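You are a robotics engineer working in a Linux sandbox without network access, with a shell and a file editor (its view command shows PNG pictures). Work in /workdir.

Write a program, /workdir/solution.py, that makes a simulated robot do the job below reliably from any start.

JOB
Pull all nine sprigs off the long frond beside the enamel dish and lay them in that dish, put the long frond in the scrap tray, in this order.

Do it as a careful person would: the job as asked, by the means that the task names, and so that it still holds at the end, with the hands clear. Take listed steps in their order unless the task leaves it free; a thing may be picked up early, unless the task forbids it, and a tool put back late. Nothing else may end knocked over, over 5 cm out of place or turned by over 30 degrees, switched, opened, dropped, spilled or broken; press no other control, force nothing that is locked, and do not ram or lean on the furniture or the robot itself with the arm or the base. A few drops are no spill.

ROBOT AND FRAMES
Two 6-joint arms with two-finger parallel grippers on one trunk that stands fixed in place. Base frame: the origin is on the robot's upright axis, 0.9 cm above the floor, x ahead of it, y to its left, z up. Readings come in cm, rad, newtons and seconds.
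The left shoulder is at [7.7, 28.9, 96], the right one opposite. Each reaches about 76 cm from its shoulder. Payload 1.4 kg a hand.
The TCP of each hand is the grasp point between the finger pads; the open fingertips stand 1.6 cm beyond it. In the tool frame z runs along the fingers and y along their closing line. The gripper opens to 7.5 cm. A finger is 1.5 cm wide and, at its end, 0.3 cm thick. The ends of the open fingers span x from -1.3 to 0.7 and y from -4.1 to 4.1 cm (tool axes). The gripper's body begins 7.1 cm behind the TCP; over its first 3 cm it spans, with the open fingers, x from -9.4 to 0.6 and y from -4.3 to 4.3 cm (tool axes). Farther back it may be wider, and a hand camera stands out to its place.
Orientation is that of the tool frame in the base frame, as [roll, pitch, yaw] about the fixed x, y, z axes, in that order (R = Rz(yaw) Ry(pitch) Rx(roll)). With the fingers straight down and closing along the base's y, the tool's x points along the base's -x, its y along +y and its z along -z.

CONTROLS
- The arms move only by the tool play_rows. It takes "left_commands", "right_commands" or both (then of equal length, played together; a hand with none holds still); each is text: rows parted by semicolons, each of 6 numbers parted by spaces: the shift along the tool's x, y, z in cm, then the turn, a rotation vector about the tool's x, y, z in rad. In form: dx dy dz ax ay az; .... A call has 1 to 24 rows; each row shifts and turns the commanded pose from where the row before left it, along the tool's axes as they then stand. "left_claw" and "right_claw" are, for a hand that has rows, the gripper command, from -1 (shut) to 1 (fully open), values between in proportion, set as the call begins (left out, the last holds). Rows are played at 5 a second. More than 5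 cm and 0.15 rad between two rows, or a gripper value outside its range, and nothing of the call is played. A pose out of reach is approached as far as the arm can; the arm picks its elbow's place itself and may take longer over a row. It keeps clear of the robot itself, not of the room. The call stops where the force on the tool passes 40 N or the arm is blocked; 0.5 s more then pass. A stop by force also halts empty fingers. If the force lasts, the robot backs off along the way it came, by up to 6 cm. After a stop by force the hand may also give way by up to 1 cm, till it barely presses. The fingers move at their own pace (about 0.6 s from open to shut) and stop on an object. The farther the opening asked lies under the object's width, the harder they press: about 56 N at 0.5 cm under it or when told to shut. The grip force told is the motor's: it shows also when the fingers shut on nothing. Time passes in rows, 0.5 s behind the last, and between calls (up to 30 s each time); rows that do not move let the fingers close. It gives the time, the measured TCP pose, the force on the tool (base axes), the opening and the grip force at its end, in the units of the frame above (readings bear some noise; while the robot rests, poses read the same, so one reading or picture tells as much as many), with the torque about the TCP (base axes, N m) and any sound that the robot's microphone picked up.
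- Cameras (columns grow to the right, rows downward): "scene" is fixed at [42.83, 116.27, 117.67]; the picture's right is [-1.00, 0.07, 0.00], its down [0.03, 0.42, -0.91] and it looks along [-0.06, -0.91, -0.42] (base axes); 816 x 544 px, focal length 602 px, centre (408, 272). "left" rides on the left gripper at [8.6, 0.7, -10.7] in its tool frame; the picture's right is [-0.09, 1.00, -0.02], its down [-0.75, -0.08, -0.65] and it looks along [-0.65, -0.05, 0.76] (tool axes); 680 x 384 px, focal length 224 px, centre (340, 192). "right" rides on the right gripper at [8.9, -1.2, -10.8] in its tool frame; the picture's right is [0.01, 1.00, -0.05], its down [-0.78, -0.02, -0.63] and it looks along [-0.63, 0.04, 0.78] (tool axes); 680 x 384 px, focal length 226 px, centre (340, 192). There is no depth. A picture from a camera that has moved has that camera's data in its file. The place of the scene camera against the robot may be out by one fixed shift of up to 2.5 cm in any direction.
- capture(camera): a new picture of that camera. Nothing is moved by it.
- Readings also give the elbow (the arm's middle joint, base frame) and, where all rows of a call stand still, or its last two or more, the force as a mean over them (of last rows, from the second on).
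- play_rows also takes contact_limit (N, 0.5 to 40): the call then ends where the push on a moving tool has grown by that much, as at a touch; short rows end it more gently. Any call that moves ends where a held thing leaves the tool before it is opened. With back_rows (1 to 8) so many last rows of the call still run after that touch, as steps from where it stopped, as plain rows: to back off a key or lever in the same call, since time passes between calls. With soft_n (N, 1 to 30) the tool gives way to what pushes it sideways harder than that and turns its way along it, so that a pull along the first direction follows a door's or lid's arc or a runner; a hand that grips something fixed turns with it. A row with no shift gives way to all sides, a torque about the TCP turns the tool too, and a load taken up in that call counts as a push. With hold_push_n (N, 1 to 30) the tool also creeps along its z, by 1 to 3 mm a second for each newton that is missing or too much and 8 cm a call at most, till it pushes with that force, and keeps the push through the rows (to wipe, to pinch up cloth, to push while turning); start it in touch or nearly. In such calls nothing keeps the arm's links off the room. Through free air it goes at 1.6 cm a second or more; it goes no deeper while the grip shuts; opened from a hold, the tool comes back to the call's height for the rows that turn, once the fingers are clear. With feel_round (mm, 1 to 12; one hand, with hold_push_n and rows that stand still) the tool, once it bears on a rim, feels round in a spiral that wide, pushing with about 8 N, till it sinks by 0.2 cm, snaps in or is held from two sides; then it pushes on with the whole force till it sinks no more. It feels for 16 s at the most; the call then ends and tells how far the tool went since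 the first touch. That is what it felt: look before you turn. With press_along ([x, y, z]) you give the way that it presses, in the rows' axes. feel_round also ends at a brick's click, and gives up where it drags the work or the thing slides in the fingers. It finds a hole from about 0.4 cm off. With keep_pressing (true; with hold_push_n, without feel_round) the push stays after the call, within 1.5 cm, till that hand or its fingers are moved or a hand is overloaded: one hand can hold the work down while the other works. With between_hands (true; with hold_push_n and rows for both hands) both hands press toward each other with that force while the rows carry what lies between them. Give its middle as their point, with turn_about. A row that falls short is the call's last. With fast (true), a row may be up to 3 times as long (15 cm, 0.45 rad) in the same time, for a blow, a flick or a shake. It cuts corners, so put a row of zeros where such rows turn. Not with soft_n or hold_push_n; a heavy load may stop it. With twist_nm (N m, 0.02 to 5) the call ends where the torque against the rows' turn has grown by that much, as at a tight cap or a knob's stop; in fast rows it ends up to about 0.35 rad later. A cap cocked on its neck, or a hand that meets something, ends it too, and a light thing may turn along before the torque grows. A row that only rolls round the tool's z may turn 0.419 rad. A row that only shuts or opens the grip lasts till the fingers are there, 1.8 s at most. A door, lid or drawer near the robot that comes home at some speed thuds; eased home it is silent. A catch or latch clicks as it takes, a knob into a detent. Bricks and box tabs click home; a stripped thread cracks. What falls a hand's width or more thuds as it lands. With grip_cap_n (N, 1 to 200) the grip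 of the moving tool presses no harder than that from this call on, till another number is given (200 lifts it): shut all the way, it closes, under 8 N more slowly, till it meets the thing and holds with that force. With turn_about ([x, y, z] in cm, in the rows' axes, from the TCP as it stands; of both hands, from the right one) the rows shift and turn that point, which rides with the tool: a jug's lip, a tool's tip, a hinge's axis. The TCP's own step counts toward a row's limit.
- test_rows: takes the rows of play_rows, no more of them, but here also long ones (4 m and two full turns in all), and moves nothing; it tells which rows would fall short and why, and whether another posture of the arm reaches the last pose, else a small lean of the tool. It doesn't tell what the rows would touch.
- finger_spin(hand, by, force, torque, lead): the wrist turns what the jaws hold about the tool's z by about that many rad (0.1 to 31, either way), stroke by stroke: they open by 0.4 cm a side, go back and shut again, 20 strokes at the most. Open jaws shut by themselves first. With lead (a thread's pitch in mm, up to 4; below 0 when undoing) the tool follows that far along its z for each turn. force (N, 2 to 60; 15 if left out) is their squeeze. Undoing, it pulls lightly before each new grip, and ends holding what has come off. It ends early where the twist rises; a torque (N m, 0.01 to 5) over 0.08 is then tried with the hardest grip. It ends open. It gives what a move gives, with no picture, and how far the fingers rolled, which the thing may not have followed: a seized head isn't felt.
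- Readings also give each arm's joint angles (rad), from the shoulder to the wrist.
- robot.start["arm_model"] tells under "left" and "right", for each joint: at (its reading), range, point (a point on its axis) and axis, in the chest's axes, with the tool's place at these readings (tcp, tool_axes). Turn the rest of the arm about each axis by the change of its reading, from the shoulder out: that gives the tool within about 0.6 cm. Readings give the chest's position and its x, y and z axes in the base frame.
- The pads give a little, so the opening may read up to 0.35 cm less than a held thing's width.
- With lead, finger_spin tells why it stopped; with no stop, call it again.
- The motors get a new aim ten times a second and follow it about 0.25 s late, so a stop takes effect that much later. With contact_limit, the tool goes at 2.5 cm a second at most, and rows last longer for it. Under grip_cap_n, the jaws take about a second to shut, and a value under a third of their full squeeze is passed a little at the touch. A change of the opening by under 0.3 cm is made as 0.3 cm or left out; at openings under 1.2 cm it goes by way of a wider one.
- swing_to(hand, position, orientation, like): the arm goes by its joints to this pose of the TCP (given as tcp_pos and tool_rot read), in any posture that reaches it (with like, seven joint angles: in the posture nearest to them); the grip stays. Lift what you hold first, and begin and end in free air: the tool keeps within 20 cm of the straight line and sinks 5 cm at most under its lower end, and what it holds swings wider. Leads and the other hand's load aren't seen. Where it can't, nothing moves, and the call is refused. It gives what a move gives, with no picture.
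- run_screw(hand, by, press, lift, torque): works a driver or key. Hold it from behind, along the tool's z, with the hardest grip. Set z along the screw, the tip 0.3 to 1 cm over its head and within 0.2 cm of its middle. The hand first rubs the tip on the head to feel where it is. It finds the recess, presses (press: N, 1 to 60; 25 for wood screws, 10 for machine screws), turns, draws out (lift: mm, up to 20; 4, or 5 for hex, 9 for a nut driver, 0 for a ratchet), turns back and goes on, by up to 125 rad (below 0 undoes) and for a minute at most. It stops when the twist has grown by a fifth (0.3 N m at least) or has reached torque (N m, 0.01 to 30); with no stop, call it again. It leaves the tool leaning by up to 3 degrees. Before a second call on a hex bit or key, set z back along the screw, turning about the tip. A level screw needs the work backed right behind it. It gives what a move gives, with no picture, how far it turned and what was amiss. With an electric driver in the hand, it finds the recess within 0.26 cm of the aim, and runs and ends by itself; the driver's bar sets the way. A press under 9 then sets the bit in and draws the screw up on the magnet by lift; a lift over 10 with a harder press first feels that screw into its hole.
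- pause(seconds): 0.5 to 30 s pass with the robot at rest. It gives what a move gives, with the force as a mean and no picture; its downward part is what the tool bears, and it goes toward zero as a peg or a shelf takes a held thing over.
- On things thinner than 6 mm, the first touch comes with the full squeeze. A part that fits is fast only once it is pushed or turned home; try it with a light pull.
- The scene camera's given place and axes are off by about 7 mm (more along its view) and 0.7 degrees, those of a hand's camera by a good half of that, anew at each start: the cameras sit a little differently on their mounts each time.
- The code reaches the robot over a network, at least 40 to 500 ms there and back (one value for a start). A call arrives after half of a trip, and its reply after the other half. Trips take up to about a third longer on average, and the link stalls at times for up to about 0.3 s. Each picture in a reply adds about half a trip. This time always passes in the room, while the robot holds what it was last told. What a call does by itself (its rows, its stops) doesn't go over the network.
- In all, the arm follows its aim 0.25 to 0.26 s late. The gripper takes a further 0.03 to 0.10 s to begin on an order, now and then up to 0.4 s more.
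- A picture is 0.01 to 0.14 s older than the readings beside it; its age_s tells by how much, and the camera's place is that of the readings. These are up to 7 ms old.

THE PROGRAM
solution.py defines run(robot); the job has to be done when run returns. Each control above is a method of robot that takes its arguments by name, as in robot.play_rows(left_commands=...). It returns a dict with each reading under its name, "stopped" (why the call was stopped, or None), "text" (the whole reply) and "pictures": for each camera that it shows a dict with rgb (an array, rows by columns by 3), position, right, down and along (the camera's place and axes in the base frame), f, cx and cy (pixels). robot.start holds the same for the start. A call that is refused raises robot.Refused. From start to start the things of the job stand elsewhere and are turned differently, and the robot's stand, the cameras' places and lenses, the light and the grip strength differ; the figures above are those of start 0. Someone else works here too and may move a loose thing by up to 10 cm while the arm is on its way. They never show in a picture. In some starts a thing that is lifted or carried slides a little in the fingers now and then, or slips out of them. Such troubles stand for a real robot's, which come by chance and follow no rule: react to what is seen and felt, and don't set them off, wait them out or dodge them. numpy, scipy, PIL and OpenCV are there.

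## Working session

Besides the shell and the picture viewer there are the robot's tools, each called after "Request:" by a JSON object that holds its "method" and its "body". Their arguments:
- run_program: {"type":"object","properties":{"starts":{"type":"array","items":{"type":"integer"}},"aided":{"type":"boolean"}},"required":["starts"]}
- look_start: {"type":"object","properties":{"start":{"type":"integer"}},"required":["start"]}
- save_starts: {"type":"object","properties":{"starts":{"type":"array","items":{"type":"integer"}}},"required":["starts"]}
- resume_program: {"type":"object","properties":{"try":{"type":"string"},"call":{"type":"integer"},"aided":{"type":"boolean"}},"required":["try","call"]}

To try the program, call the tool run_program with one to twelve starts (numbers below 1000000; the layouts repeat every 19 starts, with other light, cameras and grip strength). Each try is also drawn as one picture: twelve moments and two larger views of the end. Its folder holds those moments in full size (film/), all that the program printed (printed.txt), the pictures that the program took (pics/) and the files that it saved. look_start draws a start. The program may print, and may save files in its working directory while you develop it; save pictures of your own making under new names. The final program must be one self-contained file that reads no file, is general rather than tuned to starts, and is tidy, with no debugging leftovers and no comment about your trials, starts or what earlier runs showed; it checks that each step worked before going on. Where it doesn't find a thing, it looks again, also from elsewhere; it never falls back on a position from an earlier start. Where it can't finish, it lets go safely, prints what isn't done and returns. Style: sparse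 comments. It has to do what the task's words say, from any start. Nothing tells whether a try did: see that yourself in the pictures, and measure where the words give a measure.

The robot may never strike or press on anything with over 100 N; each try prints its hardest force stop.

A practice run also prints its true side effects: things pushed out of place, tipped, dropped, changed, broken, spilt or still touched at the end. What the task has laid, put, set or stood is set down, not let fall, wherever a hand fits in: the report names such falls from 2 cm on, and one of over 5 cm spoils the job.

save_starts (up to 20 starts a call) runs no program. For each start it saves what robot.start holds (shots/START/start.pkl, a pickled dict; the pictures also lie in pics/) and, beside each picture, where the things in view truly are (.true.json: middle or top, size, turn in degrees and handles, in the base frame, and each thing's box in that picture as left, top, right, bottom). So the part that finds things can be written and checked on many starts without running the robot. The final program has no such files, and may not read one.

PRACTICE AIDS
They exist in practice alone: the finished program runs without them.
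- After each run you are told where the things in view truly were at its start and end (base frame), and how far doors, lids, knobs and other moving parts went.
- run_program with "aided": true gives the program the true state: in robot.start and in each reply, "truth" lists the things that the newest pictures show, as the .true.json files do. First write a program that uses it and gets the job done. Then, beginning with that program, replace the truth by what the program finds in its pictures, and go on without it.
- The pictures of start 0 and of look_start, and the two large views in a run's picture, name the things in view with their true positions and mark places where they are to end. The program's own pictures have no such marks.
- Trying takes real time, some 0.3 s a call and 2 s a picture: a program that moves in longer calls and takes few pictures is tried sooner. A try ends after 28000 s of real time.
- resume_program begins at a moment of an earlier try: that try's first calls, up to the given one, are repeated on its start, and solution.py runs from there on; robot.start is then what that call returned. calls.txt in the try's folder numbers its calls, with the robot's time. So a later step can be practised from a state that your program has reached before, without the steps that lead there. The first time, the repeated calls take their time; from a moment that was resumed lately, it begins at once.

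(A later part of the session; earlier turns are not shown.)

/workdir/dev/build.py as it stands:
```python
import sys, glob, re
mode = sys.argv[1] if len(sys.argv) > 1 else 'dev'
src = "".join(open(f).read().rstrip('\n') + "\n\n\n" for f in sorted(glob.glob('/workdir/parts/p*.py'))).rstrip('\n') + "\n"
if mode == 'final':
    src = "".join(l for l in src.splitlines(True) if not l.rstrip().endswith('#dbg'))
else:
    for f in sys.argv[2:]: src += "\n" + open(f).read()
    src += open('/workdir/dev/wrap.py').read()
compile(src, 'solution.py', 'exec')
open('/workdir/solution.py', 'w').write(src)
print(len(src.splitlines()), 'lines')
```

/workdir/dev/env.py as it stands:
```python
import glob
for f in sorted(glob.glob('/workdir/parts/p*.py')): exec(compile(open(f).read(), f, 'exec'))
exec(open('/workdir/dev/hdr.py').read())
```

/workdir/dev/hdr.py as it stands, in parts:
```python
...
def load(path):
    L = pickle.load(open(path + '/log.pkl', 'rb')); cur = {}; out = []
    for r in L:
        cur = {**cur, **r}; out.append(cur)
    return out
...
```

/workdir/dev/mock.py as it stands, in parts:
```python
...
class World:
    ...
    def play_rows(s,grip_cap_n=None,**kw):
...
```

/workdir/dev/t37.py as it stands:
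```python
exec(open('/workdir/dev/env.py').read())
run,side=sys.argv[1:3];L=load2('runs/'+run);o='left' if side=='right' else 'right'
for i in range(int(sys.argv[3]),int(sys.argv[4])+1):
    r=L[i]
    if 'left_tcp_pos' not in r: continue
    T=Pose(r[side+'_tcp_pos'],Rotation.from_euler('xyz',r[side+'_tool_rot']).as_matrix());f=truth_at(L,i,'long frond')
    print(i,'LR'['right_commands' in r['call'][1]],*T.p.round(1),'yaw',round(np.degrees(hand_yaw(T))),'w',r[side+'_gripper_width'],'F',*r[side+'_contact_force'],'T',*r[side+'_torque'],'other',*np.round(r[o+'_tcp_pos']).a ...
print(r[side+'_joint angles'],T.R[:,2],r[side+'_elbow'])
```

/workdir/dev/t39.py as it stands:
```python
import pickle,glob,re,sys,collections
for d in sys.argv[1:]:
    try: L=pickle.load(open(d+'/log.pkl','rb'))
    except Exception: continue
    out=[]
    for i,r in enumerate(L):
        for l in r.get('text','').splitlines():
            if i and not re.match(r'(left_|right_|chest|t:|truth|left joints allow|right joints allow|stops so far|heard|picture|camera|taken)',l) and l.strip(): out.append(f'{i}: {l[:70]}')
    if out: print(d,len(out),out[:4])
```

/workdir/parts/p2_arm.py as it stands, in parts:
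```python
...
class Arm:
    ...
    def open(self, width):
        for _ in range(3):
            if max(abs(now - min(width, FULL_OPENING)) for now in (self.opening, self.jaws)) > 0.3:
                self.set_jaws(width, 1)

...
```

Request:
{"method": "run_program", "body": {"starts": [129,128,118,116,125,132], "aided": true}}

```text
start 129: the program ran to its end; ended at 653 s after 438 calls; force stops 1, the hardest at 40 N; side effects: long sprig broken; long sprig broken; long sprig broken; picture: runs/033_start129/film.png
truly, at the start (base frame, cm): enamel dish middle [39.5, 14.2, 77.0], turned 100.0 degrees; leafy sprig middle [52.4, -32.7, 76.4], turned 115.0 degrees; leafy sprig middle [44.5, -36.9, 76.4], turned 115.0 degrees; leafy sprig middle [48.7, -26.0, 76.4], turned 115.0 degrees; leafy sprig middle [41.4, -29.8, 76.4], turned 115.0 degrees; leafy sprig middle [45.1, -19.2, 76.4], turned 115.0 degrees; leafy sprig middle [38.6, -22.0, 76.4], turned 115.0 degrees; leafy sprig middle [42.2, -13.2, 76.4], turned 115.0 degrees; leafy sprig middle [36.1, -15.4, 76.4], turned 115.0 degrees; leafy sprig middle [36.5, -9.7, 76.4], turned 115.0 degrees; long frond middle [45.3, -27.9, 75.8], turned 115.0 degrees; scrap tray top [31.0, 50.4, 75.9], turned 94.0 degrees; steel bowl middle [66.2, 23.0, 82.0], turned 96.0 degrees
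truly, at the end (base frame, cm): enamel dish middle [40.0, 14.2, 77.0], turned 100.0 degrees; leafy sprig middle [41.8, 4.2, 76.8], turned -100.0 degrees; leafy sprig middle [37.5, 8.6, 76.9], turned 90.0 degrees; leafy sprig middle [45.3, 12.0, 76.8], turned 84.0 degrees; leafy sprig middle [37.5, 14.6, 77.1], turned 19.0 degrees; leafy sprig middle [42.9, 16.7, 76.8], turned 87.0 degrees; leafy sprig middle [33.7, 19.1, 76.8], turned 80.0 degrees; leafy sprig middle [39.3, 21.2, 77.1], turned 48.0 degrees; leafy sprig middle [42.2, 25.1, 76.8], turned 12.0 degrees; leafy sprig middle [35.0, 23.8, 76.8], turned 158.0 degrees; long frond middle [31.6, 50.1, 76.2], turned -86.0 degrees; scrap tray top [30.6, 50.5, 75.9], turned 94.0 degrees; scrap tray middle [30.6, 50.5, 77.2], turned 94.0 degrees; moringa sprig middle [51.1, 59.3, 76.8], turned 96.0 degrees; moringa sprig middle [51.9, 61.5, 77.9], turned 96.0 degrees; moringa sprig middle [56.2, 57.5, 78.3], turned 96.0 degrees

start 128: the program ran to its end; ended at 659 s after 510 calls; force stops 1, the hardest at 64 N; side effects: long sprig broken; long frond was let fall 2 cm into its place; picture: runs/033_start128/film.png
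truly, at the start (base frame, cm): enamel dish middle [46.1, 15.4, 76.3], turned 100.0 degrees; leafy sprig middle [50.5, -31.0, 75.7], turned 75.0 degrees; leafy sprig middle [41.8, -29.2, 75.7], turned 75.0 degrees; leafy sprig middle [52.0, -23.6, 75.7], turned 75.0 degrees; leafy sprig middle [43.9, -21.8, 75.7], turned 75.0 degrees; leafy sprig middle [53.6, -16.0, 75.7], turned 75.0 degrees; leafy sprig middle [46.8, -14.0, 75.7], turned 75.0 degrees; leafy sprig middle [55.2, -9.6, 75.7], turned 75.0 degrees; leafy sprig middle [49.1, -7.4, 75.7], turned 75.0 degrees; leafy sprig middle [53.0, -3.2, 75.7], turned 75.0 degrees; long frond middle [48.1, -22.8, 75.1], turned 75.0 degrees; scrap tray top [46.2, 57.0, 75.2], turned 81.0 degrees
truly, at the end (base frame, cm): enamel dish middle [46.3, 13.1, 76.3], turned 97.0 degrees; leafy sprig middle [53.3, -2.8, 75.7], turned 80.0 degrees; leafy sprig middle [41.2, 7.4, 76.1], turned 59.0 degrees; leafy sprig middle [42.8, 13.7, 76.1], turned 87.0 degrees; leafy sprig middle [51.2, 17.2, 76.1], turned 18.0 degrees; leafy sprig middle [49.3, 9.3, 76.1], turned 103.0 degrees; leafy sprig middle [44.6, 19.5, 76.4], turned 145.0 degrees; leafy sprig middle [48.6, 23.1, 76.1], turned 87.0 degrees; leafy sprig middle [46.4, 4.1, 76.1], turned 81.0 degrees; leafy sprig middle [40.9, 22.5, 76.1], turned 146.0 degrees; long frond middle [47.9, 58.2, 75.5], turned -98.0 degrees; scrap tray top [46.5, 57.5, 75.2], turned 80.0 degrees; scrap tray middle [46.5, 57.5, 76.6], turned 80.0 degrees; moringa sprig middle [66.1, 62.0, 76.2], turned 89.0 degrees; moringa sprig middle [67.1, 64.1, 77.3], turned 89.0 degrees; moringa sprig middle [69.6, 66.6, 77.9], turned 89.0 degrees
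Not done: a sprig outside the dish couldn't be picked up.

start 118: the program ran to its end; ended at 746 s after 500 calls; force stops 1, the hardest at 40 N; side effects: long sprig broken; long sprig broken; long frond was let fall 4 cm into its place; picture: runs/033_start118/film.png
truly, at the start (base frame, cm): enamel dish middle [53.0, 3.0, 76.0], turned 82.0 degrees; leafy sprig middle [62.0, -44.7, 75.4], turned 97.0 degrees; leafy sprig middle [53.2, -46.1, 75.4], turned 97.0 degrees; leafy sprig middle [60.7, -37.2, 75.4], turned 97.0 degrees; leafy sprig middle [52.5, -38.4, 75.4], turned 97.0 degrees; leafy sprig middle [59.5, -29.5, 75.4], turned 97.0 degrees; leafy sprig middle [52.4, -30.1, 75.4], turned 97.0 degrees; leafy sprig middle [58.6, -23.0, 75.4], turned 97.0 degrees; leafy sprig middle [52.2, -23.1, 75.4], turned 97.0 degrees; leafy sprig middle [54.4, -17.8, 75.4], turned 97.0 degrees; long frond middle [56.8, -37.8, 74.8], turned 97.0 degrees; scrap tray top [55.5, 42.4, 74.9], turned 92.0 degrees
truly, at the end (base frame, cm): enamel dish middle [52.9, 3.0, 76.0], turned 82.0 degrees; leafy sprig middle [47.3, -13.8, 76.5], turned 2.0 degrees; leafy sprig middle [54.6, -6.1, 75.8], turned 83.0 degrees; leafy sprig middle [53.4, 1.0, 75.8], turned 152.0 degrees; leafy sprig middle [57.3, 4.7, 76.0], turned 40.0 degrees; leafy sprig middle [46.2, 3.1, 75.8], turned 98.0 degrees; leafy sprig middle [52.3, 8.7, 75.8], turned 112.0 degrees; leafy sprig middle [46.7, -1.8, 75.8], turned 121.0 degrees; leafy sprig middle [57.8, 12.1, 75.8], turned 123.0 degrees; leafy sprig middle [49.8, 13.6, 75.8], turned 133.0 degrees; long frond middle [53.3, -33.0, 74.8], turned 67.0 degrees; scrap tray top [55.5, 42.4, 74.9], turned 92.0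 degrees
Not done: the frond isn't in the scrap tray (the hands can't meet on the stem).

start 116: the program ran to its end; ended at 624 s after 413 calls; force stops 0; side effects: long sprig broken; long sprig was dropped, not set down; picture: runs/033_start116/film.png
truly, at the start (base frame, cm): enamel dish middle [38.2, 12.9, 77.4], turned 91.0 degrees; leafy sprig middle [49.4, -37.1, 76.8], turned 98.0 degrees; leafy sprig middle [40.6, -38.8, 76.8], turned 98.0 degrees; leafy sprig middle [47.9, -29.7, 76.8], turned 98.0 degrees; leafy sprig middle [39.7, -31.2, 76.8], turned 98.0 degrees; leafy sprig middle [46.4, -22.1, 76.8], turned 98.0 degrees; leafy sprig middle [39.4, -22.8, 76.8], turned 98.0 degrees; leafy sprig middle [45.4, -15.5, 76.8], turned 98.0 degrees; leafy sprig middle [38.9, -15.9, 76.8], turned 98.0 degrees; leafy sprig middle [41.0, -10.5, 76.8], turned 98.0 degrees; long frond middle [44.0, -30.5, 76.2], turned 98.0 degrees; scrap tray top [38.7, 52.2, 76.3], turned 102.0 degrees
truly, at the end (base frame, cm): enamel dish middle [38.2, 12.5, 77.4], turned 91.0 degrees; leafy sprig middle [33.5, 5.0, 77.2], turned -58.0 degrees; leafy sprig middle [32.9, 16.1, 78.3], turned 49.0 degrees; leafy sprig middle [40.1, 7.8, 77.4], turned 19.0 degrees; leafy sprig middle [33.1, 10.9, 77.2], turned 92.0 degrees; leafy sprig middle [43.0, 15.7, 77.2], turned 150.0 degrees; leafy sprig middle [37.4, 19.6, 77.2], turned 19.0 degrees; leafy sprig middle [39.4, 2.3, 77.2], turned 119.0 degrees; leafy sprig middle [42.8, 21.9, 77.2], turned 12.0 degrees; long frond middle [39.8, 52.3, 76.6], turned -77.0 degrees; scrap tray top [38.9, 52.4, 76.3], turned 103.0 degrees; scrap tray middle [38.9, 52.4, 77.6], turned 103.0 degrees; moringa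 sprig middle [54.0, 60.2, 77.2], turned 92.0 degrees; moringa sprig middle [54.9, 62.3, 78.3], turned 92.0 degrees; moringa sprig middle [59.0, 58.0, 78.7], turned 92.0 degrees; moringa sprig middle [57.2, 65.0, 79.0], turned 92.0 degrees

start 125: the program ran to its end; ended at 341 s after 287 calls; force stops 0; side effects: long sprig on the floor; long sprig broken; picture: runs/033_start125/film.png
truly, at the start (base frame, cm): enamel dish middle [51.4, 29.6, 76.5], turned 93.0 degrees; leafy sprig middle [61.7, -18.7, 75.9], turned 110.0 degrees; leafy sprig middle [53.4, -22.2, 75.9], turned 110.0 degrees; leafy sprig middle [58.6, -11.8, 75.9], turned 110.0 degrees; leafy sprig middle [51.0, -15.0, 75.9], turned 110.0 degrees; leafy sprig middle [55.6, -4.7, 75.9], turned 110.0 degrees; leafy sprig middle [48.9, -6.9, 75.9], turned 110.0 degrees; leafy sprig middle [53.3, 1.5, 75.9], turned 110.0 degrees; leafy sprig middle [47.0, -0.2, 75.9], turned 110.0 degrees; leafy sprig middle [47.9, 5.6, 75.9], turned 110.0 degrees; long frond middle [55.0, -13.4, 75.3], turned 110.0 degrees; scrap tray top [53.1, 65.9, 75.4], turned 92.0 degrees
truly, at the end (base frame, cm): enamel dish middle [51.4, 29.6, 76.5], turned 93.0 degrees; leafy sprig middle [55.2, -17.6, 75.9], turned 90.0 degrees; leafy sprig middle [46.2, -18.1, 75.9], turned 90.0 degrees; leafy sprig middle [54.7, -10.0, 75.9], turned 90.0 degrees; leafy sprig middle [46.4, -10.4, 75.9], turned 90.0 degrees; leafy sprig middle [54.3, -2.3, 75.9], turned 90.0 degrees; leafy sprig middle [47.2, -2.1, 75.9], turned 90.0 degrees; leafy sprig middle [46.4, 38.7, 76.3], turned -151.0 degrees; leafy sprig middle [54.4, 40.0, 76.3], turned 24.0 degrees; long frond middle [50.7, -10.3, 75.3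], turned 90.0 degrees
Not done: not all sprigs are in the dish, and the frond isn't in the scrap tray (the left hand met something).

start 132: the program ran to its end; ended at 642 s after 466 calls; force stops 0; side effects: long sprig broken; picture: runs/033_start132/film.png
truly, at the start (base frame, cm): enamel dish middle [51.9, 10.5, 76.0], turned 87.0 degrees; leafy sprig middle [56.7, -36.0, 75.4], turned 119.0 degrees; leafy sprig middle [49.1, -40.7, 75.4], turned 119.0 degrees; leafy sprig middle [52.7, -29.6, 75.4], turned 119.0 degrees; leafy sprig middle [45.6, -33.8, 75.4], turned 119.0 degrees; leafy sprig middle [48.7, -23.0, 75.4], turned 119.0 degrees; leafy sprig middle [42.4, -26.1, 75.4], turned 119.0 degrees; leafy sprig middle [45.5, -17.2, 75.4], turned 119.0 degrees; leafy sprig middle [39.5, -19.8, 75.4], turned 119.0 degrees; leafy sprig middle [39.5, -14.0, 75.4], turned 119.0 degrees; long frond middle [49.4, -31.7, 74.8], turned 119.0 degrees; scrap tray top [50.0, 46.2, 74.9], turned 88.0 degrees
truly, at the end (base frame, cm): enamel dish middle [51.9, 10.1, 76.0], turned 86.0 degrees; leafy sprig middle [48.2, 6.5, 76.9], turned -4.0 degrees; leafy sprig middle [55.2, 4.1, 75.8], turned 95.0 degrees; leafy sprig middle [52.7, 9.6, 75.8], turned 39.0 degrees; leafy sprig middle [47.1, 13.7, 75.8], turned 6.0 degrees; leafy sprig middle [56.4, 13.9, 75.8], turned 72.0 degrees; leafy sprig middle [52.2, 17.5, 75.8], turned 28.0 degrees; leafy sprig middle [46.1, 1.5, 75.8], turned 128.0 degrees; leafy sprig middle [57.2, 19.7, 75.8], turned 0.0 degrees; leafy sprig middle [47.8, 20.5, 75.8], turned 136.0 degrees; long frond middle [49.9, 46.1, 75.2], turned -91.0 degrees; scrap tray top [49.8, 46.3, 74.9], turned 88.0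 degrees; scrap tray middle [49.8, 46.3, 76.3], turned 88.0 degrees; moringa sprig middle [74.9, 53.0, 75.9], turned 84.0 degrees; moringa sprig middle [76.1, 55.0, 77.0], turned 84.0 degrees; moringa sprig middle [79.5, 50.1, 77.3], turned 84.0 degrees
```

```bash
cd /workdir; for r in runs/033*; do echo "## $r"; grep -e pinch -e PULL -e FORCE -e HEARD $r/notes.txt | sed -E 's/^\[([0-9]+) [0-9]+s\] +pinch ([0-9.]+) ([0-9.]+) ([0-9.]+)/\1:\2\/\3\/\4/; s/.*PULL (.*)/ => s\1|/; s/.*FORCE left (.*)/F(\1)/; s/.*heard: (.*)/<\1>/' | tr '\n' ' ' | tr '|' '\n' | sed -E 's/(F\([0-9. ]+\) )(F\([0-9. ]+\) )+/\1.. /g' | cut -c1-220; done
```

```text
## runs/033_start116
71:4.02/3.84/2.9 <pop>  => s8 175 4.6 3.84 2.9 3.86 3.3 1 1
 95:4.24/4.23/2.6 <pop>  => s7 -115 4.8 4.23 2.6 4.23 2.2 1 1
 120:3.97/3.77/4.3 <pop>  => s6 -70 4.5 3.77 4.3 4.01 0.2 1 1
 122:3.65/3.71/0.1 123:3.33/3.42/0.0 124:3.01/3.01/0.0 125:2.69/2.62/0.0 126:2.37/2.21/0.1 127:2.05/2.21/0.1 128:1.73/1.62/0.0 129:1.41/1.51/0.1 145:3.95/3.91/3.7 <pop>  => s5 -109 4.5 3.91 3.7 3.89 3.3 1 1
 171:4.7/4.67/0.3 172:4.38/4.32/1.1 173:4.06/4.1/2.0 174:3.74/3.67/2.5 <pop>  => s4 -75 5.2 3.67 2.5 3.74 1.2 1 1
 176:3.42/3.54/2.1 177:3.1/3.54/2.5 203:4.5/4.27/3.2 <pop>  => s3 -100 5.0 4.27 3.2 4.33 3.5 1 1
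 <thud> 207:4.18/4.22/0.1 208:3.86/3.93/0.0 209:3.54/3.62/0.0 210:3.22/3.09/0.1 211:2.9/2.99/0.1 212:2.58/2.58/0.0 213:2.26/2.3/0.1 214:1.94/1.89/0.0 215:1.62/1.6/0.0 216:1.3/1.19/0.1 232:4.44/4.28/4.5 <pop>  => s2 -69 5
 234:4.12/4.06/0.0 235:3.8/3.77/0.1 236:3.48/3.47/0.0 237:3.16/3.16/0.1 238:2.84/2.87/0.1 239:2.52/2.47/0.1 240:2.2/2.07/0.2 241:1.88/1.97/0.1 242:1.56/1.67/0.1 243:1.24/1.28/0.1 321:4.42/4.44/0.0 322:4.1/4.06/3.3 <pop> 
 353:4.33/4.33/0.3 354:4.01/4.01/3.2 <pop>  => s0 117 4.9 4.01 3.2 4.01 2.8 1 1
 
## runs/033_start118
84:4.07/4.09/1.2 85:3.75/3.63/5.4 <pop>  => s8 175 4.6 3.63 5.4 3.63 5.6 1 1
 F(3.63 6.1) 115:4.37/4.33/0.1 116:4.05/4.07/2.5 <pop>  => s7 -115 4.9 4.07 2.5 4.07 2.2 1 1
 143:4.06/3.84/4.4 <pop>  => s6 -69 4.6 3.84 4.4 4.07 0.0 1 1
 145:3.74/3.77/0.0 146:3.42/3.46/0.1 147:3.1/3.07/0.1 148:2.78/2.77/0.1 149:2.46/2.36/0.0 150:2.14/1.97/0.0 151:1.82/1.97/0.1 152:1.5/1.57/0.1 223:4.06/3.9/4.5 <pop>  => s5 -109 4.6 3.9 4.5 3.9 4.2 1 1
 254:4.94/4.86/1.8 255:4.62/4.64/1.7 F(3.58 13.4) 256:4.3/3.58/13.4 <pop>  => s4 -79 5.5 3.58 13.4 4.27 1.0 1 1
 258:3.98/3.88/0.0 259:3.66/3.58/0.0 260:3.34/3.28/0.1 261:3.02/2.88/0.0 262:2.7/2.58/0.0 263:2.38/2.28/0.1 264:2.06/1.88/0.1 265:1.74/1.88/0.0 266:1.42/1.3/0.1 291:4.14/4.18/0.1 292:3.82/3.93/3.0 <pop>  => s3 -117 4.7 3
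 386:4.53/4.54/3.6 <pop>  => s2 108 5.1 4.54 3.6 4.53 3.3 1 1
 429:4.55/4.5/2.5 <pop>  => s1 -106 5.1 4.5 2.5 4.49 2.2 1 1
 465:4.51/4.3/5.3 <pop>  => s0 -73 5.1 4.3 5.3 4.5 0.1 1 1
 467:4.19/4.1/0.3 468:3.87/3.8/0.1 469:3.55/3.5/0.0 470:3.23/3.1/0.0 471:2.91/2.81/0.0 472:2.59/2.69/0.2 473:2.27/2.4/0.1 474:1.95/2.0/0.0 475:1.63/1.59/0.1 476:1.31/1.3/0.0 
## runs/033_start125
79:3.77/3.8/3.5 <pop>  => s8 -5 4.3 3.8 3.5 3.8 3.4 2 1
 <pop, thud, thud, thud, thud> 103:4.24/4.14/0.4 104:3.92/3.76/0.7 105:3.6/3.76/0.3 106:3.28/3.34/0.1 107:2.96/2.96/0.2 108:2.64/2.66/0.4 109:2.32/2.36/1.1 110:2.0/1.98/0.5 111:1.68/1.6/0.1 112:1.36/1.18/0.1  => s7 -115 
 134:3.95/3.76/3.1 <pop>  => s6 -70 4.5 3.76 3.1 3.76 3.8 3 1
 F(3.38 6.1) 145:3.63/3.38/6.1 
## runs/033_start128
74:3.99/4.0/1.7 75:3.67/3.7/5.2 <pop>  => s8 175 4.5 3.7 5.2 3.7 4.6 2 1
 <pop> 101:4.19/4.11/0.4 102:3.87/3.74/0.6 103:3.55/3.65/0.1 104:3.23/3.26/0.0 105:2.91/2.86/0.8 106:2.59/2.46/1.0 107:2.27/2.18/0.4 108:1.95/1.78/0.1 109:1.63/1.78/0.1 110:1.31/1.39/0.2  => s7 -120 4.7 1.39 0.2 1.39 0.2
 127:4.02/4.05/1.7 128:3.7/3.56/5.8 <pop>  => s6 -70 4.6 3.56 5.8 3.56 5.6 1 1
 F(3.56 6.1) 158:4.04/4.05/1.8 159:3.72/3.83/0.1 160:3.4/3.61/5.3 <pop>  => s5 -110 4.6 3.61 5.3 3.61 4.7 1 1
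 <pop> 186:4.8/4.8/1.0 187:4.48/4.22/3.8 <pop>  => s4 -75 5.3 4.22 3.8 4.47 1.5 1 1
 189:4.16/4.2/0.1 190:3.84/3.81/0.1 191:3.52/3.41/0.0 192:3.2/3.3/0.1 193:2.88/2.9/0.1 194:2.56/2.62/0.0 195:2.24/2.2/0.0 196:1.92/1.8/0.0 197:1.6/1.72/0.1 198:1.28/1.32/0.0 216:4.27/4.29/0.1 217:3.95/3.96/3.2 <pop>  => 
 248:4.62/4.47/2.7 <pop>  => s2 -69 5.2 4.47 2.7 4.47 1.8 1 1
 396:4.48/4.49/1.5 397:4.16/4.07/3.5 <pop>  => s1 -110 5.0 4.07 3.5 4.07 3.3 1 1
 
## runs/033_start129
70:4.02/4.0/0.1 71:3.7/3.71/1.4 F(3.31 6.4) 72:3.38/3.31/6.4 F(3.31 6.3) <pop> F(3.31 6.1)  => s8 175 4.6 3.31 6.4 3.31 6.1 2 1
 F(3.31 6.7) .. 98:4.27/4.1/2.4 99:3.95/4.07/3.9 <pop>  => s7 -115 4.8 4.07 3.9 4.03 3.7 1 1
 128:4.04/4.0/0.0 129:3.72/3.64/2.6 <pop>  => s6 -65 4.6 3.64 2.6 3.64 2.7 1 1
 155:4.06/4.03/0.1 156:3.74/3.67/2.8 <pop>  => s5 -110 4.6 3.67 2.8 3.67 3.2 1 1
 185:4.56/4.54/2.2 186:4.24/4.25/0.1 187:3.92/3.92/3.3 <pop>  => s4 -70 5.1 3.92 3.3 3.92 2.3 1 1
 271:4.27/4.03/3.9 <pop>  => s3 -110 4.8 4.03 3.9 4.28 1.7 1 1
 299:4.57/4.46/3.3 <pop>  => s2 -69 5.1 4.46 3.3 4.46 2.2 1 1
 344:4.5/4.46/0.0 345:4.18/4.25/2.1 346:3.86/3.96/4.4 <pop>  => s1 -110 5.1 3.96 4.4 3.92 4.4 1 1
 382:4.36/4.32/0.1 383:4.04/3.89/4.5 <pop>  => s0 115 4.9 3.89 4.5 3.89 4.6 1 1
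 
## runs/033_start132
87:4.02/3.96/1.9 88:3.7/3.85/3.4 <pop>  => s8 175 4.6 3.85 3.4 3.85 3.2 1 1
 116:4.15/4.18/3.2 <pop>  => s7 -115 4.7 4.18 3.2 4.14 2.3 0 1
 152:4.01/3.77/3.5 <pop>  => s6 -70 4.6 3.77 3.5 3.96 0.0 1 1
 154:3.69/3.66/0.1 155:3.37/3.37/0.0 156:3.05/2.96/0.2 157:2.73/2.55/0.0 158:2.41/2.48/0.1 159:2.09/2.07/0.0 160:1.77/1.78/0.1 161:1.45/1.48/0.1 188:4.0/4.03/2.4 189:3.68/3.66/0.0 F(3.15 6.6) 190:3.36/3.15/6.6 <pop>  => 
 217:4.68/4.44/2.0 218:4.36/4.4/3.0 <pop>  => s4 -75 5.2 4.4 3.0 4.4 2.4 1 1
 306:4.06/4.07/3.5 <pop>  => s3 -116 4.6 4.07 3.5 4.11 3.5 2 1
 335:4.5/4.44/4.1 <pop>  => s2 -70 5.1 4.44 4.1 4.48 1.6 1 1
 344:4.18/4.07/4.5 371:4.46/4.44/2.4 372:4.14/4.03/5.9 <pop>  => s1 -112 5.0 4.03 5.9 4.0 5.1 2 1
 405:4.33/4.37/1.3 406:4.01/3.92/4.0 <pop>  => s0 -63 4.9 3.92 4.0 3.92 3.0 1 1
 
```

```bash
cd /workdir; for r in runs/033*; do echo "## $r"; grep -e SETBACK -e FAILED -e ATTACHED -e STRAY -e SHORT -e 'not seen' -e Trace $r/notes.txt | sed 's/  */ /g; s/ [0-9]*s\]/]/; s/; the commanded pose.*//' | cut -c1-130 | head -22; done; python3 dev/t39.py runs/033* | cut -c1-400
```

```text
## runs/033_start116
[71] SHORT stopped in row 3 (left hand): the held thing left the tool
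[95] SHORT stopped in row 5 (left hand): the held thing left the tool
[120] SHORT stopped in row 5 (left hand): the held thing left the tool
[130] SETBACK no sprig came away in the fingers
[145] SHORT stopped in row 5 (left hand): the held thing left the tool
[171] SHORT stopped in row 4 (left hand): the held thing left the tool
[172] SHORT stopped in row 2 (left hand): the held thing left the tool
[174] SHORT stopped in row 2 (left hand): the held thing left the tool
[203] SHORT stopped in row 4 (left hand): the held thing left the tool
[216] SETBACK a sprig slipped out of the hand
[232] SHORT stopped in row 5 (left hand): the held thing left the tool
[244] SETBACK no sprig came away in the fingers
[248] SHORT right [-0.67 -1.25 -0.4 ] 0.38
[305] SHORT right [-0.64 -1.11 -0.65] 0.15
[311] SHORT an: row 1 (row 1: joint 4 at its end (1 is at the shoulder); short by 0.5 cm and 0.035 rad)
[321] SHORT stopped in row 5 (left hand): the held thing left the tool
[322] SHORT stopped in row 2 (left hand): the held thing left the tool
[353] SHORT stopped in row 5 (left hand): the held thing left the tool
[354] SHORT stopped in row 2 (left hand): the held thing left the tool
## runs/033_start118
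[84] SHORT stopped in row 5 (left hand): the held thing left the tool
[85] SHORT stopped in row 2 (left hand): the held thing left the tool
[115] SHORT stopped in row 4 (left hand): the held thing left the tool
[143] SHORT stopped in row 4 (left hand): the held thing left the tool
[153] SETBACK no sprig came away in the fingers
[223] SHORT stopped in row 5 (left hand): the held thing left the tool
[256] SHORT stopped in row 2 (left hand): the held thing left the tool
[258] SHORT stopped in row 3 (left hand): the held thing left the tool
[267] SETBACK no sprig came away in the fingers
[271] SHORT right [-0.09 -0.64 -1.31] 0.22
[278] SHORT right [-0.11 -0.7 -1.59] 0.41
[279] SHORT right [-0.02 -0.68 -1.68] 0.38
[291] SHORT stopped in row 5 (left hand): the held thing left the tool
[307] SHORT right [-0.26 -0.53 -1.35] 0.16
[308] SHORT right [-0.34 -0.73 -1.39] 0.17
[309] SHORT right [ 0. -0.56 -1.43] 0.15
[310] SHORT right [ 0.04 -0.72 -1.61] 0.22
[327] SHORT left [1.49 0.58 0.46] 0.31
[328] SHORT left [1.7 0.72 0.6 ] 0.32
[330] SHORT left [2.03 0.89 0.82] 0.33
[331] SHORT left [2.3 1.02 1. ] 0.33
[332] SHORT left [2.31 1.12 1.15] 0.33
## runs/033_start125
[113] SETBACK no sprig came away in the fingers
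[134] SHORT stopped in row 4 (left hand): the held thing left the tool
[136] SHORT left [-0.72 -1.33 -0.08] 0.82
[145] SHORT stopped in row 5 (left hand): the held thing left the tool
[175] SETBACK the left hand didn't come into line
[193] SETBACK the left hand met something
[210] SETBACK the left hand met something
[226] SHORT left [ 0.9 -0.41 1.39] 0.83
[227] SETBACK the left hand met something
[243] SHORT left [ 0.8 -0.69 1.12] 0.84
[244] SETBACK the left hand met something
[260] SHORT left [ 0.94 -0.52 1.3 ] 0.98
[261] SETBACK the left hand met something
[261] FAILED the left hand met something
[283] SHORT right [ 0.4 -0. 1.42] 0.34
## runs/033_start128
[74] SHORT stopped in row 5 (left hand): the held thing left the tool
[75] SHORT stopped in row 2 (left hand): the held thing left the tool
[77] SHORT left [-0.31 -1.65 -0.28] 0.38
[111] SETBACK no sprig came away in the fingers
[128] SHORT stopped in row 2 (left hand): the held thing left the tool
[150] SHORT right [-0.54 -0.39 -1.48] 0.3
[158] SHORT stopped in row 4 (left hand): the held thing left the tool
[159] SHORT stopped in row 2 (left hand): the held thing left the tool
[163] SHORT right [-0.59 -0.34 -1.23] 0.17
[173] ATTACHED [0, 1, 2, 3, 4] -> [1, 2, 3, 4] [] [0. 0.71 0.63 0.72 0.7 0. nan 0. 0. ]
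[175] SHORT right [-0.81 -0.26 -1.85] 0.19
[176] SHORT right [-0.73 -0.42 -1.67] 0.16
[177] SHORT right [-0.65 -0.42 -1.76] 0.49
[178] SHORT right [-0.7 -0.43 -1.9 ] 0.46
[186] SHORT stopped in row 4 (left hand): the held thing left the tool
[187] SHORT stopped in row 2 (left hand): the held thing left the tool
[199] SETBACK no sprig came away in the fingers
[201] SHORT right [-0.74 -0.43 -1.54] 0.29
[202] SHORT right [-0.91 -0.55 -1.85] 0.24
[203] SHORT right [-0.88 -0.53 -1.85] 0.23
[207] SHORT right [-0.42 -0.57 -1.95] 0.3
[208] SHORT right [-0.41 -0.57 -1.7 ] 0.28
## runs/033_start129
[70] SHORT stopped in row 5 (left hand): the held thing left the tool
[71] SHORT stopped in row 2 (left hand): the held thing left the tool
[72] SHORT stopped in row 2 (left hand): the held thing left the tool
[98] SHORT stopped in row 4 (left hand): the held thing left the tool
[128] SHORT stopped in row 4 (left hand): the held thing left the tool
[129] SHORT stopped in row 2 (left hand): the held thing left the tool
[155] SHORT stopped in row 4 (left hand): the held thing left the tool
[156] SHORT stopped in row 2 (left hand): the held thing left the tool
[172] SHORT right [-0.69 -0.35 -1.99] 0.42
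[173] SHORT right [-0.72 -0.27 -1.88] 0.38
[175] SHORT right [-0.36 -0.23 -1.77] 0.46
[176] SHORT right [-0.13 -0.2 -1.55] 0.43
[185] SHORT stopped in row 5 (left hand): the held thing left the tool
[186] SHORT stopped in row 2 (left hand): the held thing left the tool
[187] SHORT stopped in row 2 (left hand): the held thing left the tool
[190] SHORT right [-0.52 -0.37 -1.59] 0.43
[203] SHORT right [-0.5 -0.26 -2.25] 0.43
[204] SHORT right [-0.61 -0.31 -2.2 ] 0.36
[205] SHORT right [-0.63 -0.48 -2.01] 0.39
[206] SHORT right [-0.44 -0.43 -1.94] 0.39
[230] SHORT right [ 0.87 -0.54 -2.43] -0.54
[234] SHORT right [-0.04 -0.23 -1.78] 0.36
## runs/033_start132
[13] vessel not seen Tray (np.int64(101), np.int64(137), np.float64(0.39))
[15] SETBACK the scrap tray wasn't found
[19] vessel not seen Tray (np.int64(87), np.int64(134), np.float64(0.43))
[87] SHORT stopped in row 2 (left hand): the held thing left the tool
[116] SHORT stopped in row 5 (left hand): the held thing left the tool
[117] SHORT stopped in row 4 (left hand): the held thing left the tool
[152] SHORT stopped in row 5 (left hand): the held thing left the tool
[162] SETBACK no sprig came away in the fingers
[167] SHORT right [-0.19 0.07 -1.55] 0.57
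[189] SHORT stopped in row 2 (left hand): the held thing left the tool
[190] SHORT stopped in row 2 (left hand): the held thing left the tool
[217] SHORT stopped in row 4 (left hand): the held thing left the tool
[306] SHORT stopped in row 5 (left hand): the held thing left the tool
[335] SHORT stopped in row 5 (left hand): the held thing left the tool
[344] SHORT stopped in row 3 (left hand): the held thing left the tool
[352] SHORT right [0.1 0.2 2.85] 0.41
[353] SHORT right [0.27 0.22 2.76] 0.41
[354] SHORT right [0.33 0.42 2.91] 0.42
[355] SHORT right [0.4 0.39 2.93] 0.43
[361] SHORT right [0.04 0.42 2.03] 0.42
[371] SHORT stopped in row 5 (left hand): the held thing left the tool
[372] SHORT stopped in row 2 (left hand): the held thing left the tool
runs/033_start116 14 ['71: stopped in row 3 (left hand): the held thing left the tool; the comman', '95: stopped in row 5 (left hand): the held thing left the tool; the comman', '120: stopped in row 5 (left hand): the held thing left the tool; the comman', '145: stopped in row 5 (left hand): the held thing left the tool; the comman']
runs/033_start118 12 ['84: stopped in row 5 (left hand): the held thing left the tool; the comman', '85: stopped in row 2 (left hand): the held thing left the tool; the comman', '115: stopped in row 4 (left hand): the held thing left the tool; the comman', '143: stopped in row 4 (left hand): the held thing left the tool; the comman']
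runs/033_start125 2 ['134: stopped in row 4 (left hand): the held thing left the tool; the comman', '145: stopped in row 5 (left hand): the held thing left the tool; the comman']
runs/033_start128 13 ['74: stopped in row 5 (left hand): the held thing left the tool; the comman', '75: stopped in row 2 (left hand): the held thing left the tool; the comman', '128: stopped in row 2 (left hand): the held thing left the tool; the comman', '158: stopped in row 4 (left hand): the held thing left the tool; the comman']
runs/033_start129 17 ['70: stopped in row 5 (left hand): the held thing left the tool; the comman', '71: stopped in row 2 (left hand): the held thing left the tool; the comman', '72: stopped in row 2 (left hand): the held thing left the tool; the comman', '98: stopped in row 4 (left hand): the held thing left the tool; the comman']
runs/033_start132 15 ['87: stopped in row 2 (left hand): the held thing left the tool; the comman', '116: stopped in row 5 (left hand): the held thing left the tool; the comman', '117: stopped in row 4 (left hand): the held thing left the tool; the comman', '152: stopped in row 5 (left hand): the held thing left the tool; the comman']
```

```bash
cd /workdir; cat > dev/e14.py <<'E'
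def run(robot):
    Z='0 0 0 0 0 0'
    def go(n=1,**k):
        r=robot.play_rows(left_commands=';'.join([Z]*n),**k);return f"{r['left_gripper_width']}/{r['left_gripper_force']}"
    for cap,w0,n in((6,6,5),(6,6,5),(6,7.3,5),(6,7.3,5),(6,6,3),(6,7.3,3),(6,6,1),(6,7.3,1),(3,6,5),(3,7.3,5),(3,7.3,1),(200,7.3,5),(200,6,1),(200,7.3,1)):
        print(cap,w0,n,go(3,left_claw=w0/3.75-1),'|',go(n,grip_cap_n=cap,left_claw=4/3.75-1),go(),go(),go(),go(1,left_claw=3.68/3.75-1),go(),go(1,left_claw=3.36/3.75-1),go())
E
python3 dev/build.py dev dev/e14.py
```

```text
1890 lines
```

Request:
{"method": "run_program", "body": {"starts": [116], "aided": true}}

```text
start 116: the program ran to its end; ended at 148 s after 126 calls; force stops 0; side effects: none; picture: runs/034_start116/film.png
truly, at the start (base frame, cm): enamel dish middle [38.2, 12.9, 77.4], turned 91.0 degrees; leafy sprig middle [49.4, -37.1, 76.8], turned 98.0 degrees; leafy sprig middle [40.6, -38.8, 76.8], turned 98.0 degrees; leafy sprig middle [47.9, -29.7, 76.8], turned 98.0 degrees; leafy sprig middle [39.7, -31.2, 76.8], turned 98.0 degrees; leafy sprig middle [46.4, -22.1, 76.8], turned 98.0 degrees; leafy sprig middle [39.4, -22.8, 76.8], turned 98.0 degrees; leafy sprig middle [45.4, -15.5, 76.8], turned 98.0 degrees; leafy sprig middle [38.9, -15.9, 76.8], turned 98.0 degrees; leafy sprig middle [41.0, -10.5, 76.8], turned 98.0 degrees; long frond middle [44.0, -30.5, 76.2], turned 98.0 degrees; scrap tray top [38.7, 52.2, 76.3], turned 102.0 degrees
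truly, at the end (base frame, cm): enamel dish middle [38.2, 12.9, 77.4], turned 91.0 degrees; leafy sprig middle [49.4, -37.1, 76.8], turned 98.0 degrees; leafy sprig middle [40.6, -38.8, 76.8], turned 98.0 degrees; leafy sprig middle [47.9, -29.7, 76.8], turned 98.0 degrees; leafy sprig middle [39.7, -31.2, 76.8], turned 98.0 degrees; leafy sprig middle [46.4, -22.1, 76.8], turned 98.0 degrees; leafy sprig middle [39.4, -22.8, 76.8], turned 98.0 degrees; leafy sprig middle [45.4, -15.5, 76.8], turned 98.0 degrees; leafy sprig middle [38.9, -15.9, 76.8], turned 98.0 degrees; leafy sprig middle [41.0, -10.5, 76.8], turned 98.0 degrees; long frond middle [44.0, -30.5, 76.2], turned 98.0 degrees; scrap tray top [38.7, 52.2, 76.3], turned 102.0 degrees
6 6 5 6.0/0.1 | 3.91/0.1 3.91/0.1 3.91/0.1 3.91/0.0 3.6/0.1 3.6/0.1 3.32/0.0 3.32/0.1
6 6 5 6.02/0.1 | 4.11/0.2 4.11/0.2 4.11/0.1 4.11/0.0 3.81/0.2 3.81/0.1 3.5/0.1 3.5/0.1
6 7.3 5 7.31/0.1 | 4.01/0.1 4.01/0.0 4.01/0.1 4.01/0.1 3.71/0.0 3.71/0.0 3.42/0.1 3.42/0.0
6 7.3 5 7.31/0.1 | 4.01/0.1 4.01/0.0 4.01/0.2 4.01/0.1 3.71/0.0 3.71/0.1 3.42/0.0 3.42/0.0
6 6 3 6.02/0.0 | 3.93/0.0 3.93/0.1 3.93/0.0 3.93/0.0 3.62/0.1 3.62/0.1 3.32/0.1 3.32/0.0
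6 7.3 3 7.33/0.0 | 4.01/0.0 4.01/0.0 4.01/0.0 4.01/0.0 3.62/0.1 3.62/0.0 3.32/0.0 3.32/0.1
6 6 1 6.02/0.1 | 4.0/0.1 4.0/0.2 4.0/0.1 4.0/0.1 3.69/0.1 3.69/0.1 3.38/0.0 3.38/0.0
6 7.3 1 7.29/0.1 | 4.05/0.2 4.05/0.1 4.05/0.1 4.05/0.0 3.76/0.1 3.76/0.0 3.45/0.1 3.45/0.0
3 6 5 5.95/0.1 | 4.05/0.1 4.05/0.1 4.05/0.0 4.05/0.0 3.76/0.1 3.76/0.0 3.45/0.0 3.45/0.1
3 7.3 5 7.24/0.1 | 3.98/0.0 3.98/0.1 3.98/0.0 3.98/0.2 3.57/0.1 3.57/0.1 3.26/0.1 3.26/0.0
3 7.3 1 7.28/0.0 | 3.98/0.1 3.98/0.1 3.98/0.0 3.98/0.0 3.67/0.0 3.67/0.0 3.37/0.0 3.37/0.1
200 7.3 5 7.28/0.0 | 3.98/0.1 3.98/0.1 3.98/0.0 3.98/0.1 3.67/0.0 3.67/0.1 3.37/0.0 3.37/0.2
200 6 1 5.97/0.0 | 3.98/0.0 3.98/0.0 3.98/0.2 3.98/0.1 3.67/0.0 3.67/0.0 3.37/0.0 3.37/0.1
200 7.3 1 7.28/0.1 | 3.98/0.1 3.98/0.1 3.98/0.0 3.98/0.1 3.67/0.2 3.67/0.1 3.37/0.1 3.37/0.0
```

```bash
cd /workdir; cat runs/032_start109/printed.txt; ls dev/e*.py; for r in runs/031* runs/030*; do echo -n "$r "; python3 - $r <<'E'
import pickle,sys
L=pickle.load(open(sys.argv[1]+'/log.pkl','rb'))
o=[]
for i,r in enumerate(L):
    if i and r['call'][1].get('grip_cap_n',99)<5:
        seq=[q for q in L[i:i+12] if 'left_gripper_force' in q]
        k=next((j for j,q in enumerate(seq) if j and 'left_claw' in q['call'][1]),len(seq))
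        f=[q['left_gripper_force'] for q in seq[:k]]
        o.append(f"{'S'*bool(r['stopped'])}{f[0]}/{max(f)}/{f[-1]}")
print([r['call'][1].get('grip_cap_n') for r in L[1:] if r['call'][1].get('grip_cap_n',99)<5][:1],' '.join(o))
E
done
```

```text
1.5 0 4.55/2.3 4.55/1.9 4.55/2.1 4.55/2.2 | 6.23/0.1
2.5 0 4.03/16.1 4.06/6.2 4.06/6.4 4.03/6.6 | 6.23/0.1
3.5 0 4.29/3.6 4.29/4.0 4.29/3.8 4.29/3.7 | 6.18/0.1
5 4.3 4.35/3.6 4.35/3.6 4.35/3.0 4.35/2.8 | 6.26/0.0
200 4.3 4.32/3.6 4.32/3.7 4.32/2.9 4.32/3.2 | 6.21/0.0
1.5 0 4.73/1.5 4.73/1.4 4.73/0.9 4.73/1.1 | 6.23/0.0
2.5 0 4.32/3.8 4.32/3.7 4.32/3.4 4.32/3.5 | 6.21/0.1
3.5 0 4.41/2.9 4.41/2.8 4.41/3.4 4.41/2.8 | 6.21/0.1
5 4.3 4.38/2.8 4.32/3.0 4.32/3.1 4.32/3.1 | 6.23/0.1
200 4.3 4.23/4.4 4.23/4.2 4.23/4.5 4.23/4.8 | 6.23/0.1
1.5 0 4.76/1.5 4.76/1.0 4.76/1.3 4.76/1.4 | 6.26/0.1
2.5 0 4.15/9.1 4.06/6.3 4.06/6.4 4.06/6.4 | 6.18/0.1
3.5 0 4.29/3.4 4.29/3.8 4.29/3.7 4.29/3.8 | 6.18/0.1
5 4.3 4.29/1.9 4.32/3.9 4.32/3.6 4.32/3.5 | 6.21/0.1
200 4.3 4.29/1.7 4.32/3.4 4.32/2.6 4.32/2.7 | 6.23/0.0
dev/e1.py
dev/e10.py
dev/e11.py
dev/e12.py
dev/e13.py
dev/e14.py
dev/e2.py
dev/e3.py
dev/e4.py
dev/e5.py
dev/e6.py
dev/e7.py
dev/e8.py
dev/e9.py
dev/ed.py
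dev/env.py
dev/ev.py
dev/exp_lib.py
runs/031_start101 [1.5] 1.7/4.7/4.0 16.4/16.4/5.3 2.0/8.2/8.1 8.0/8.0/5.6 2.2/2.2/1.9 2.1/2.6/1.7 0.5/2.3/2.3 4.3/4.3/3.6 1.2/1.4/1.0
runs/031_start109 [1.5] 2.5/3.0/2.5 1.8/1.8/1.5 1.7/2.3/1.6 1.2/1.3/1.3 3.6/4.0/3.7 1.2/1.3/1.3 1.0/1.0/0.1 2.5/2.6/2.3
runs/031_start110 [1.5] 1.6/2.7/2.3 3.2/3.8/3.7 2.1/2.6/2.5 1.1/16.0/2.9 2.8/2.8/2.5 3.0/3.6/1.9 3.0/3.1/2.6 2.2/2.4/2.1
runs/031_start112 [1.5] 2.5/2.5/1.5 2.6/3.3/2.6 1.6/14.4/13.6 11.7/11.7/4.7 1.1/3.5/3.5 13.2/13.2/3.8 2.6/2.9/2.5 2.6/3.2/3.2 14.7/14.7/5.2
runs/031_start114 [1.5] 4.3/4.3/3.9 0.9/2.3/2.3 3.7/4.0/4.0 2.7/3.8/3.2 3.3/3.8/3.8 2.2/3.0/2.8 2.9/3.3/2.5 1.3/1.8/1.6 3.2/3.3/2.5
runs/031_start99 [1.5] 2.9/2.9/2.1 0.6/3.4/3.4 3.7/4.0/2.6 3.0/3.0/2.2 2.6/2.7/2.4 2.2/3.0/2.5 2.6/2.7/1.8 3.2/3.2/2.1 2.0/11.9/11.9
runs/030_start101 [np.float64(1.5)] 1.0/1.6/1.2 1.1/1.5/0.9 1.3/1.8/1.1 2.3/2.9/1.8 1.1/1.6/1.2 1.2/33.5/33.5 1.8/2.5/1.9
runs/030_start109 [np.float64(1.5)] 2.7/3.1/2.9 0.8/3.5/3.1 2.1/3.6/3.5 1.0/7.1/7.1 3.1/3.3/2.9 1.0/1.6/1.0 0.7/4.3/3.9 1.2/4.1/3.7
runs/030_start110 [np.float64(1.5)] 2.2/2.4/1.5 1.0/4.0/3.7 S0.1/10.2/9.8 1.3/2.0/1.0 2.2/2.6/2.1 0.9/19.7/19.5 3.7/37.1/37.1
runs/030_start112 [np.float64(1.5)] 1.6/1.7/1.2 1.6/2.2/0.8 1.7/24.8/24.5 2.4/2.6/2.5 2.0/5.5/5.2 16.4/16.4/4.4 3.0/3.0/1.2 1.7/12.6/12.3 2.0/38.2/38.2 13.5/13.5/4.9 0.5/5.9/0.1
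runs/030_start113 [np.float64(1.5)] 3.0/3.5/2.6 1.8/2.3/1.3 2.1/2.1/0.1 5.0/7.1/7.1 5.6/5.8/5.2 15.9/15.9/4.8 1.8/2.9/2.0 2.6/3.1/2.5 2.4/2.4/1.6 2.9/3.3/2.7 16.2/16.2/3.6
runs/030_start99 [np.float64(1.5)] 2.0/2.0/0.0 37.4/37.4/37.2 1.4/2.2/1.7 3.3/16.1/5.2 13.4/13.4/4.8 15.4/15.4/6.5
```

```bash
cd /workdir; cat > dev/t42.py <<'E'
import pickle,sys,numpy as np,itertools
for d in sys.argv[1:]:
    L=pickle.load(open(d+'/log.pkl','rb'));print(d)
    R=[(i,r) for i,r in enumerate(L) if i and 'left_gripper_force' in r]
    def runs(name,f,lim):
        o=[]
        for k,g in itertools.groupby(R,lambda x:f(x[1])>lim):
            g=list(g)
            if k: o.append(f"{g[0][0]}-{g[-1][0]}:{max(f(r) for _,r in g):.1f}")
        if o: print('  ',name,*o)
    runs('grip',lambda r:r['left_gripper_force']*(r['left_gripper_width']>1),5.5)
    for s in('left','right'): runs(s,lambda r:np.linalg.norm(r[s+'_contact_force']),7)
    for i,r in R:
        if r['stopped'] and 'held thing' not in r['stopped']: print('  ',i,r['stopped'][:150])
        for l in r['text'].splitlines():
            if 'leant' in l or 'thud' in l or 'crack' in l: print('  ',i,l[:60])
E
python3 dev/t42.py runs/033*; python3 - <<'E'
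import pickle
L=pickle.load(open('/workdir/runs/033_start129/log.pkl','rb'))
print([t for r in L[400:] for t in r.get('truth') or [] if t['name']=='leafy sprig'][:2])
E
```

```text
runs/033_start116
   205 heard: thud
runs/033_start118
   grip 86-87:5.9 89-89:5.9 93-93:6.1 256-256:13.4
   right 369-370:7.6 389-389:12.2
   390 stopped in row 7 (right hand): the force on the tool passed its limit at 40 N (the readings are from after the stop); the commanded pose is now the me
runs/033_start125
   grip 145-145:6.1
   left 192-192:8.1 209-209:8.2 226-226:9.3 243-243:9.2 260-260:9.7
   103 heard: pop, thud, thud, thud, thud
runs/033_start128
   grip 128-129:5.8 131-135:6.1
   left 503-503:8.6
   right 301-301:15.2 320-321:7.8 324-324:7.6
   379 stopped in row 11 (right hand): the force on the tool passed its limit at 64 N (the readings are from after the stop); the commanded pose is now the m
runs/033_start129
   grip 72-80:6.7
   left 279-279:7.0
   right 302-313:11.0 321-321:8.3 358-358:7.1
   386 stopped in row 15 (right hand): the force on the tool passed its limit at 40 N (the readings are from after the stop); the commanded pose is now the m
runs/033_start132
   grip 190-190:6.6 372-372:5.9
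[{'name': 'leafy sprig', 'centre': [41.8, 4.2, 76.8], 'size': [6.1, 8.1, 1.8], 'yaw': -100.0, 'tilt': 0, 'foot_top_z': [75.9, 77.7]}, {'name': 'leafy sprig', 'centre': [37.5, 8.6, 76.9], 'size': [5.5, 8.4, 1.8], 'yaw': 90.0, 'tilt': 5, 'foot_top_z': [75.7, 78.2]}]
```

```bash
cd /workdir; printf 'def run(robot):\n    pass\n' > solution.py; python3 dev/t37.py 033_start132 right 350 356; python3 dev/t37.py 033_start129 right 384 387; python3 dev/t37.py 033_start128 right 377 380;  python3 dev/t37.py 033_start118 right 388 391
```

```text
351 L 45.6 -42.4 80.2 yaw -113 w 0.44 F 0.2 -0.5 1.2 T 0.03 0.02 0.01 other 49 2 88 F 1 stem 53.4 -28.7 81.8 6
352 R 51.4 -6.0 83.9 yaw -81 w 0.44 F -1.9 -0.5 0.9 T 0.02 -0.03 0.01 other 49 2 88 F 1 stem 50.5 9.2 84.9 5
353 R 51.5 -6.0 83.1 yaw -81 w 0.44 F -0.2 0.5 -0.4 T 0.02 -0.01 -0.01 other 49 2 88 F 1 stem 50.7 9.2 83.2 1
354 R 51.3 -6.0 81.3 yaw -81 w 0.44 F 0.6 -0.3 1.1 T 0.01 -0.01 -0.01 other 49 2 88 F 1 stem 50.5 9.2 81.3 1
355 R 51.3 -6.2 81.3 yaw -81 w 0.44 F 1.9 0.0 -1.0 T -0.01 0.04 -0.03 other 49 2 88 F 1 stem 50.3 9.2 81.3 1
356 L 51.3 -6.1 81.2 yaw -81 w 0.44 F -0.5 -1.0 -0.2 T -0.01 -0.01 -0.03 other 49 2 87 F 2 stem 50.3 9.2 81.2 1
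[0.155, 1.129, 0.0, 1.285, 0.607, 0.522, 1.641] [-0.07  0.87 -0.49] [31.6, -26.0, 107.29]
384 L 36.5 -2.7 80.7 yaw -57 w 0.43 F -0.5 0.3 -0.1 T 0.0 -0.04 0.02 other 37 5 83 F 1 stem 29.6 10.6 80.2 2
385 L 36.5 -2.7 80.7 yaw -57 w 0.43 F 0.6 0.5 0.0 T -0.01 0.0 -0.04 other 38 7 81 F 0 stem 29.6 10.6 80.2 2
386 R 40.3 -25.7 81.1 yaw -71 w 0.43 F 2.5 -1.6 -0.7 T -0.06 -0.04 0.05 other 38 7 81 F 2 stem 37.2 -10.6 82.4 6
387 R 42.8 -39.8 81.0 yaw -98 w 0.43 F 1.0 -0.9 -0.8 T 0.0 0.04 0.02 other 38 7 81 F 1 stem 46.8 -24.3 81.2 4
[-0.644, 1.194, 0.0, 1.183, 1.421, 0.752, 0.775] [ 0.1   0.83 -0.54] [27.22, -45.88, 105.7]
377 R 43.8 -43.6 79.8 yaw -106 w 0.44 F 0.5 0.4 -1.0 T -0.06 -0.02 0.0 other 42 -4 88 F 2 stem 48.3 -27.0 79.7 3
378 R 43.8 -43.7 79.8 yaw -106 w 0.44 F -0.6 0.0 0.8 T 0.0 0.01 0.0 other 42 -4 88 F 2 stem 48.3 -27.0 79.8 4
379 R 45.1 -30.6 80.0 yaw -98 w 0.44 F 0.2 -0.6 -0.5 T -0.02 0.01 0.0 other 42 -4 88 F 0 stem 48.1 -14.0 80.2 1
380 R 44.7 -43.3 80.0 yaw -105 w 0.44 F -0.8 0.6 0.2 T -0.02 -0.01 -0.03 other 42 -4 88 F 1 stem 49.3 -26.6 80.4 2
[-0.702, 1.234, 0.0, 1.107, 1.347, 0.714, 0.883] [ 0.23  0.8  -0.56] [26.59, -47.4, 104.7]
388 L 45.1 -22.6 80.3 yaw -77 w 0.43 F 0.8 0.4 0.5 T 0.02 -0.02 0.01 other 45 -4 81 F 1 stem 41.8 -7.5 80.1 1
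389 R 37.5 -39.1 78.8 yaw -81 w 0.43 F 1.6 7.7 9.3 T -0.83 -0.19 0.14 other 45 -4 81 F 0 stem 35.9 -23.1 78.9 2
390 R 37.4 -41.8 78.9 yaw -89 w 0.43 F 0.0 -0.6 1.3 T -0.25 0.03 -0.03 other 45 -4 81 F 1 stem 37.6 -25.8 78.9 1
391 R 48.1 -47.0 79.1 yaw -115 w 0.43 F 0.4 -1.5 1.8 T -0.21 0.15 -0.02 other 45 -4 81 F 1 stem 55.0 -32.3 79.4 1
[-0.73, 1.368, 0.0, 0.834, 1.389, 0.686, 1.063] [ 0.31  0.76 -0.57] [26.8, -48.61, 101.29]
```

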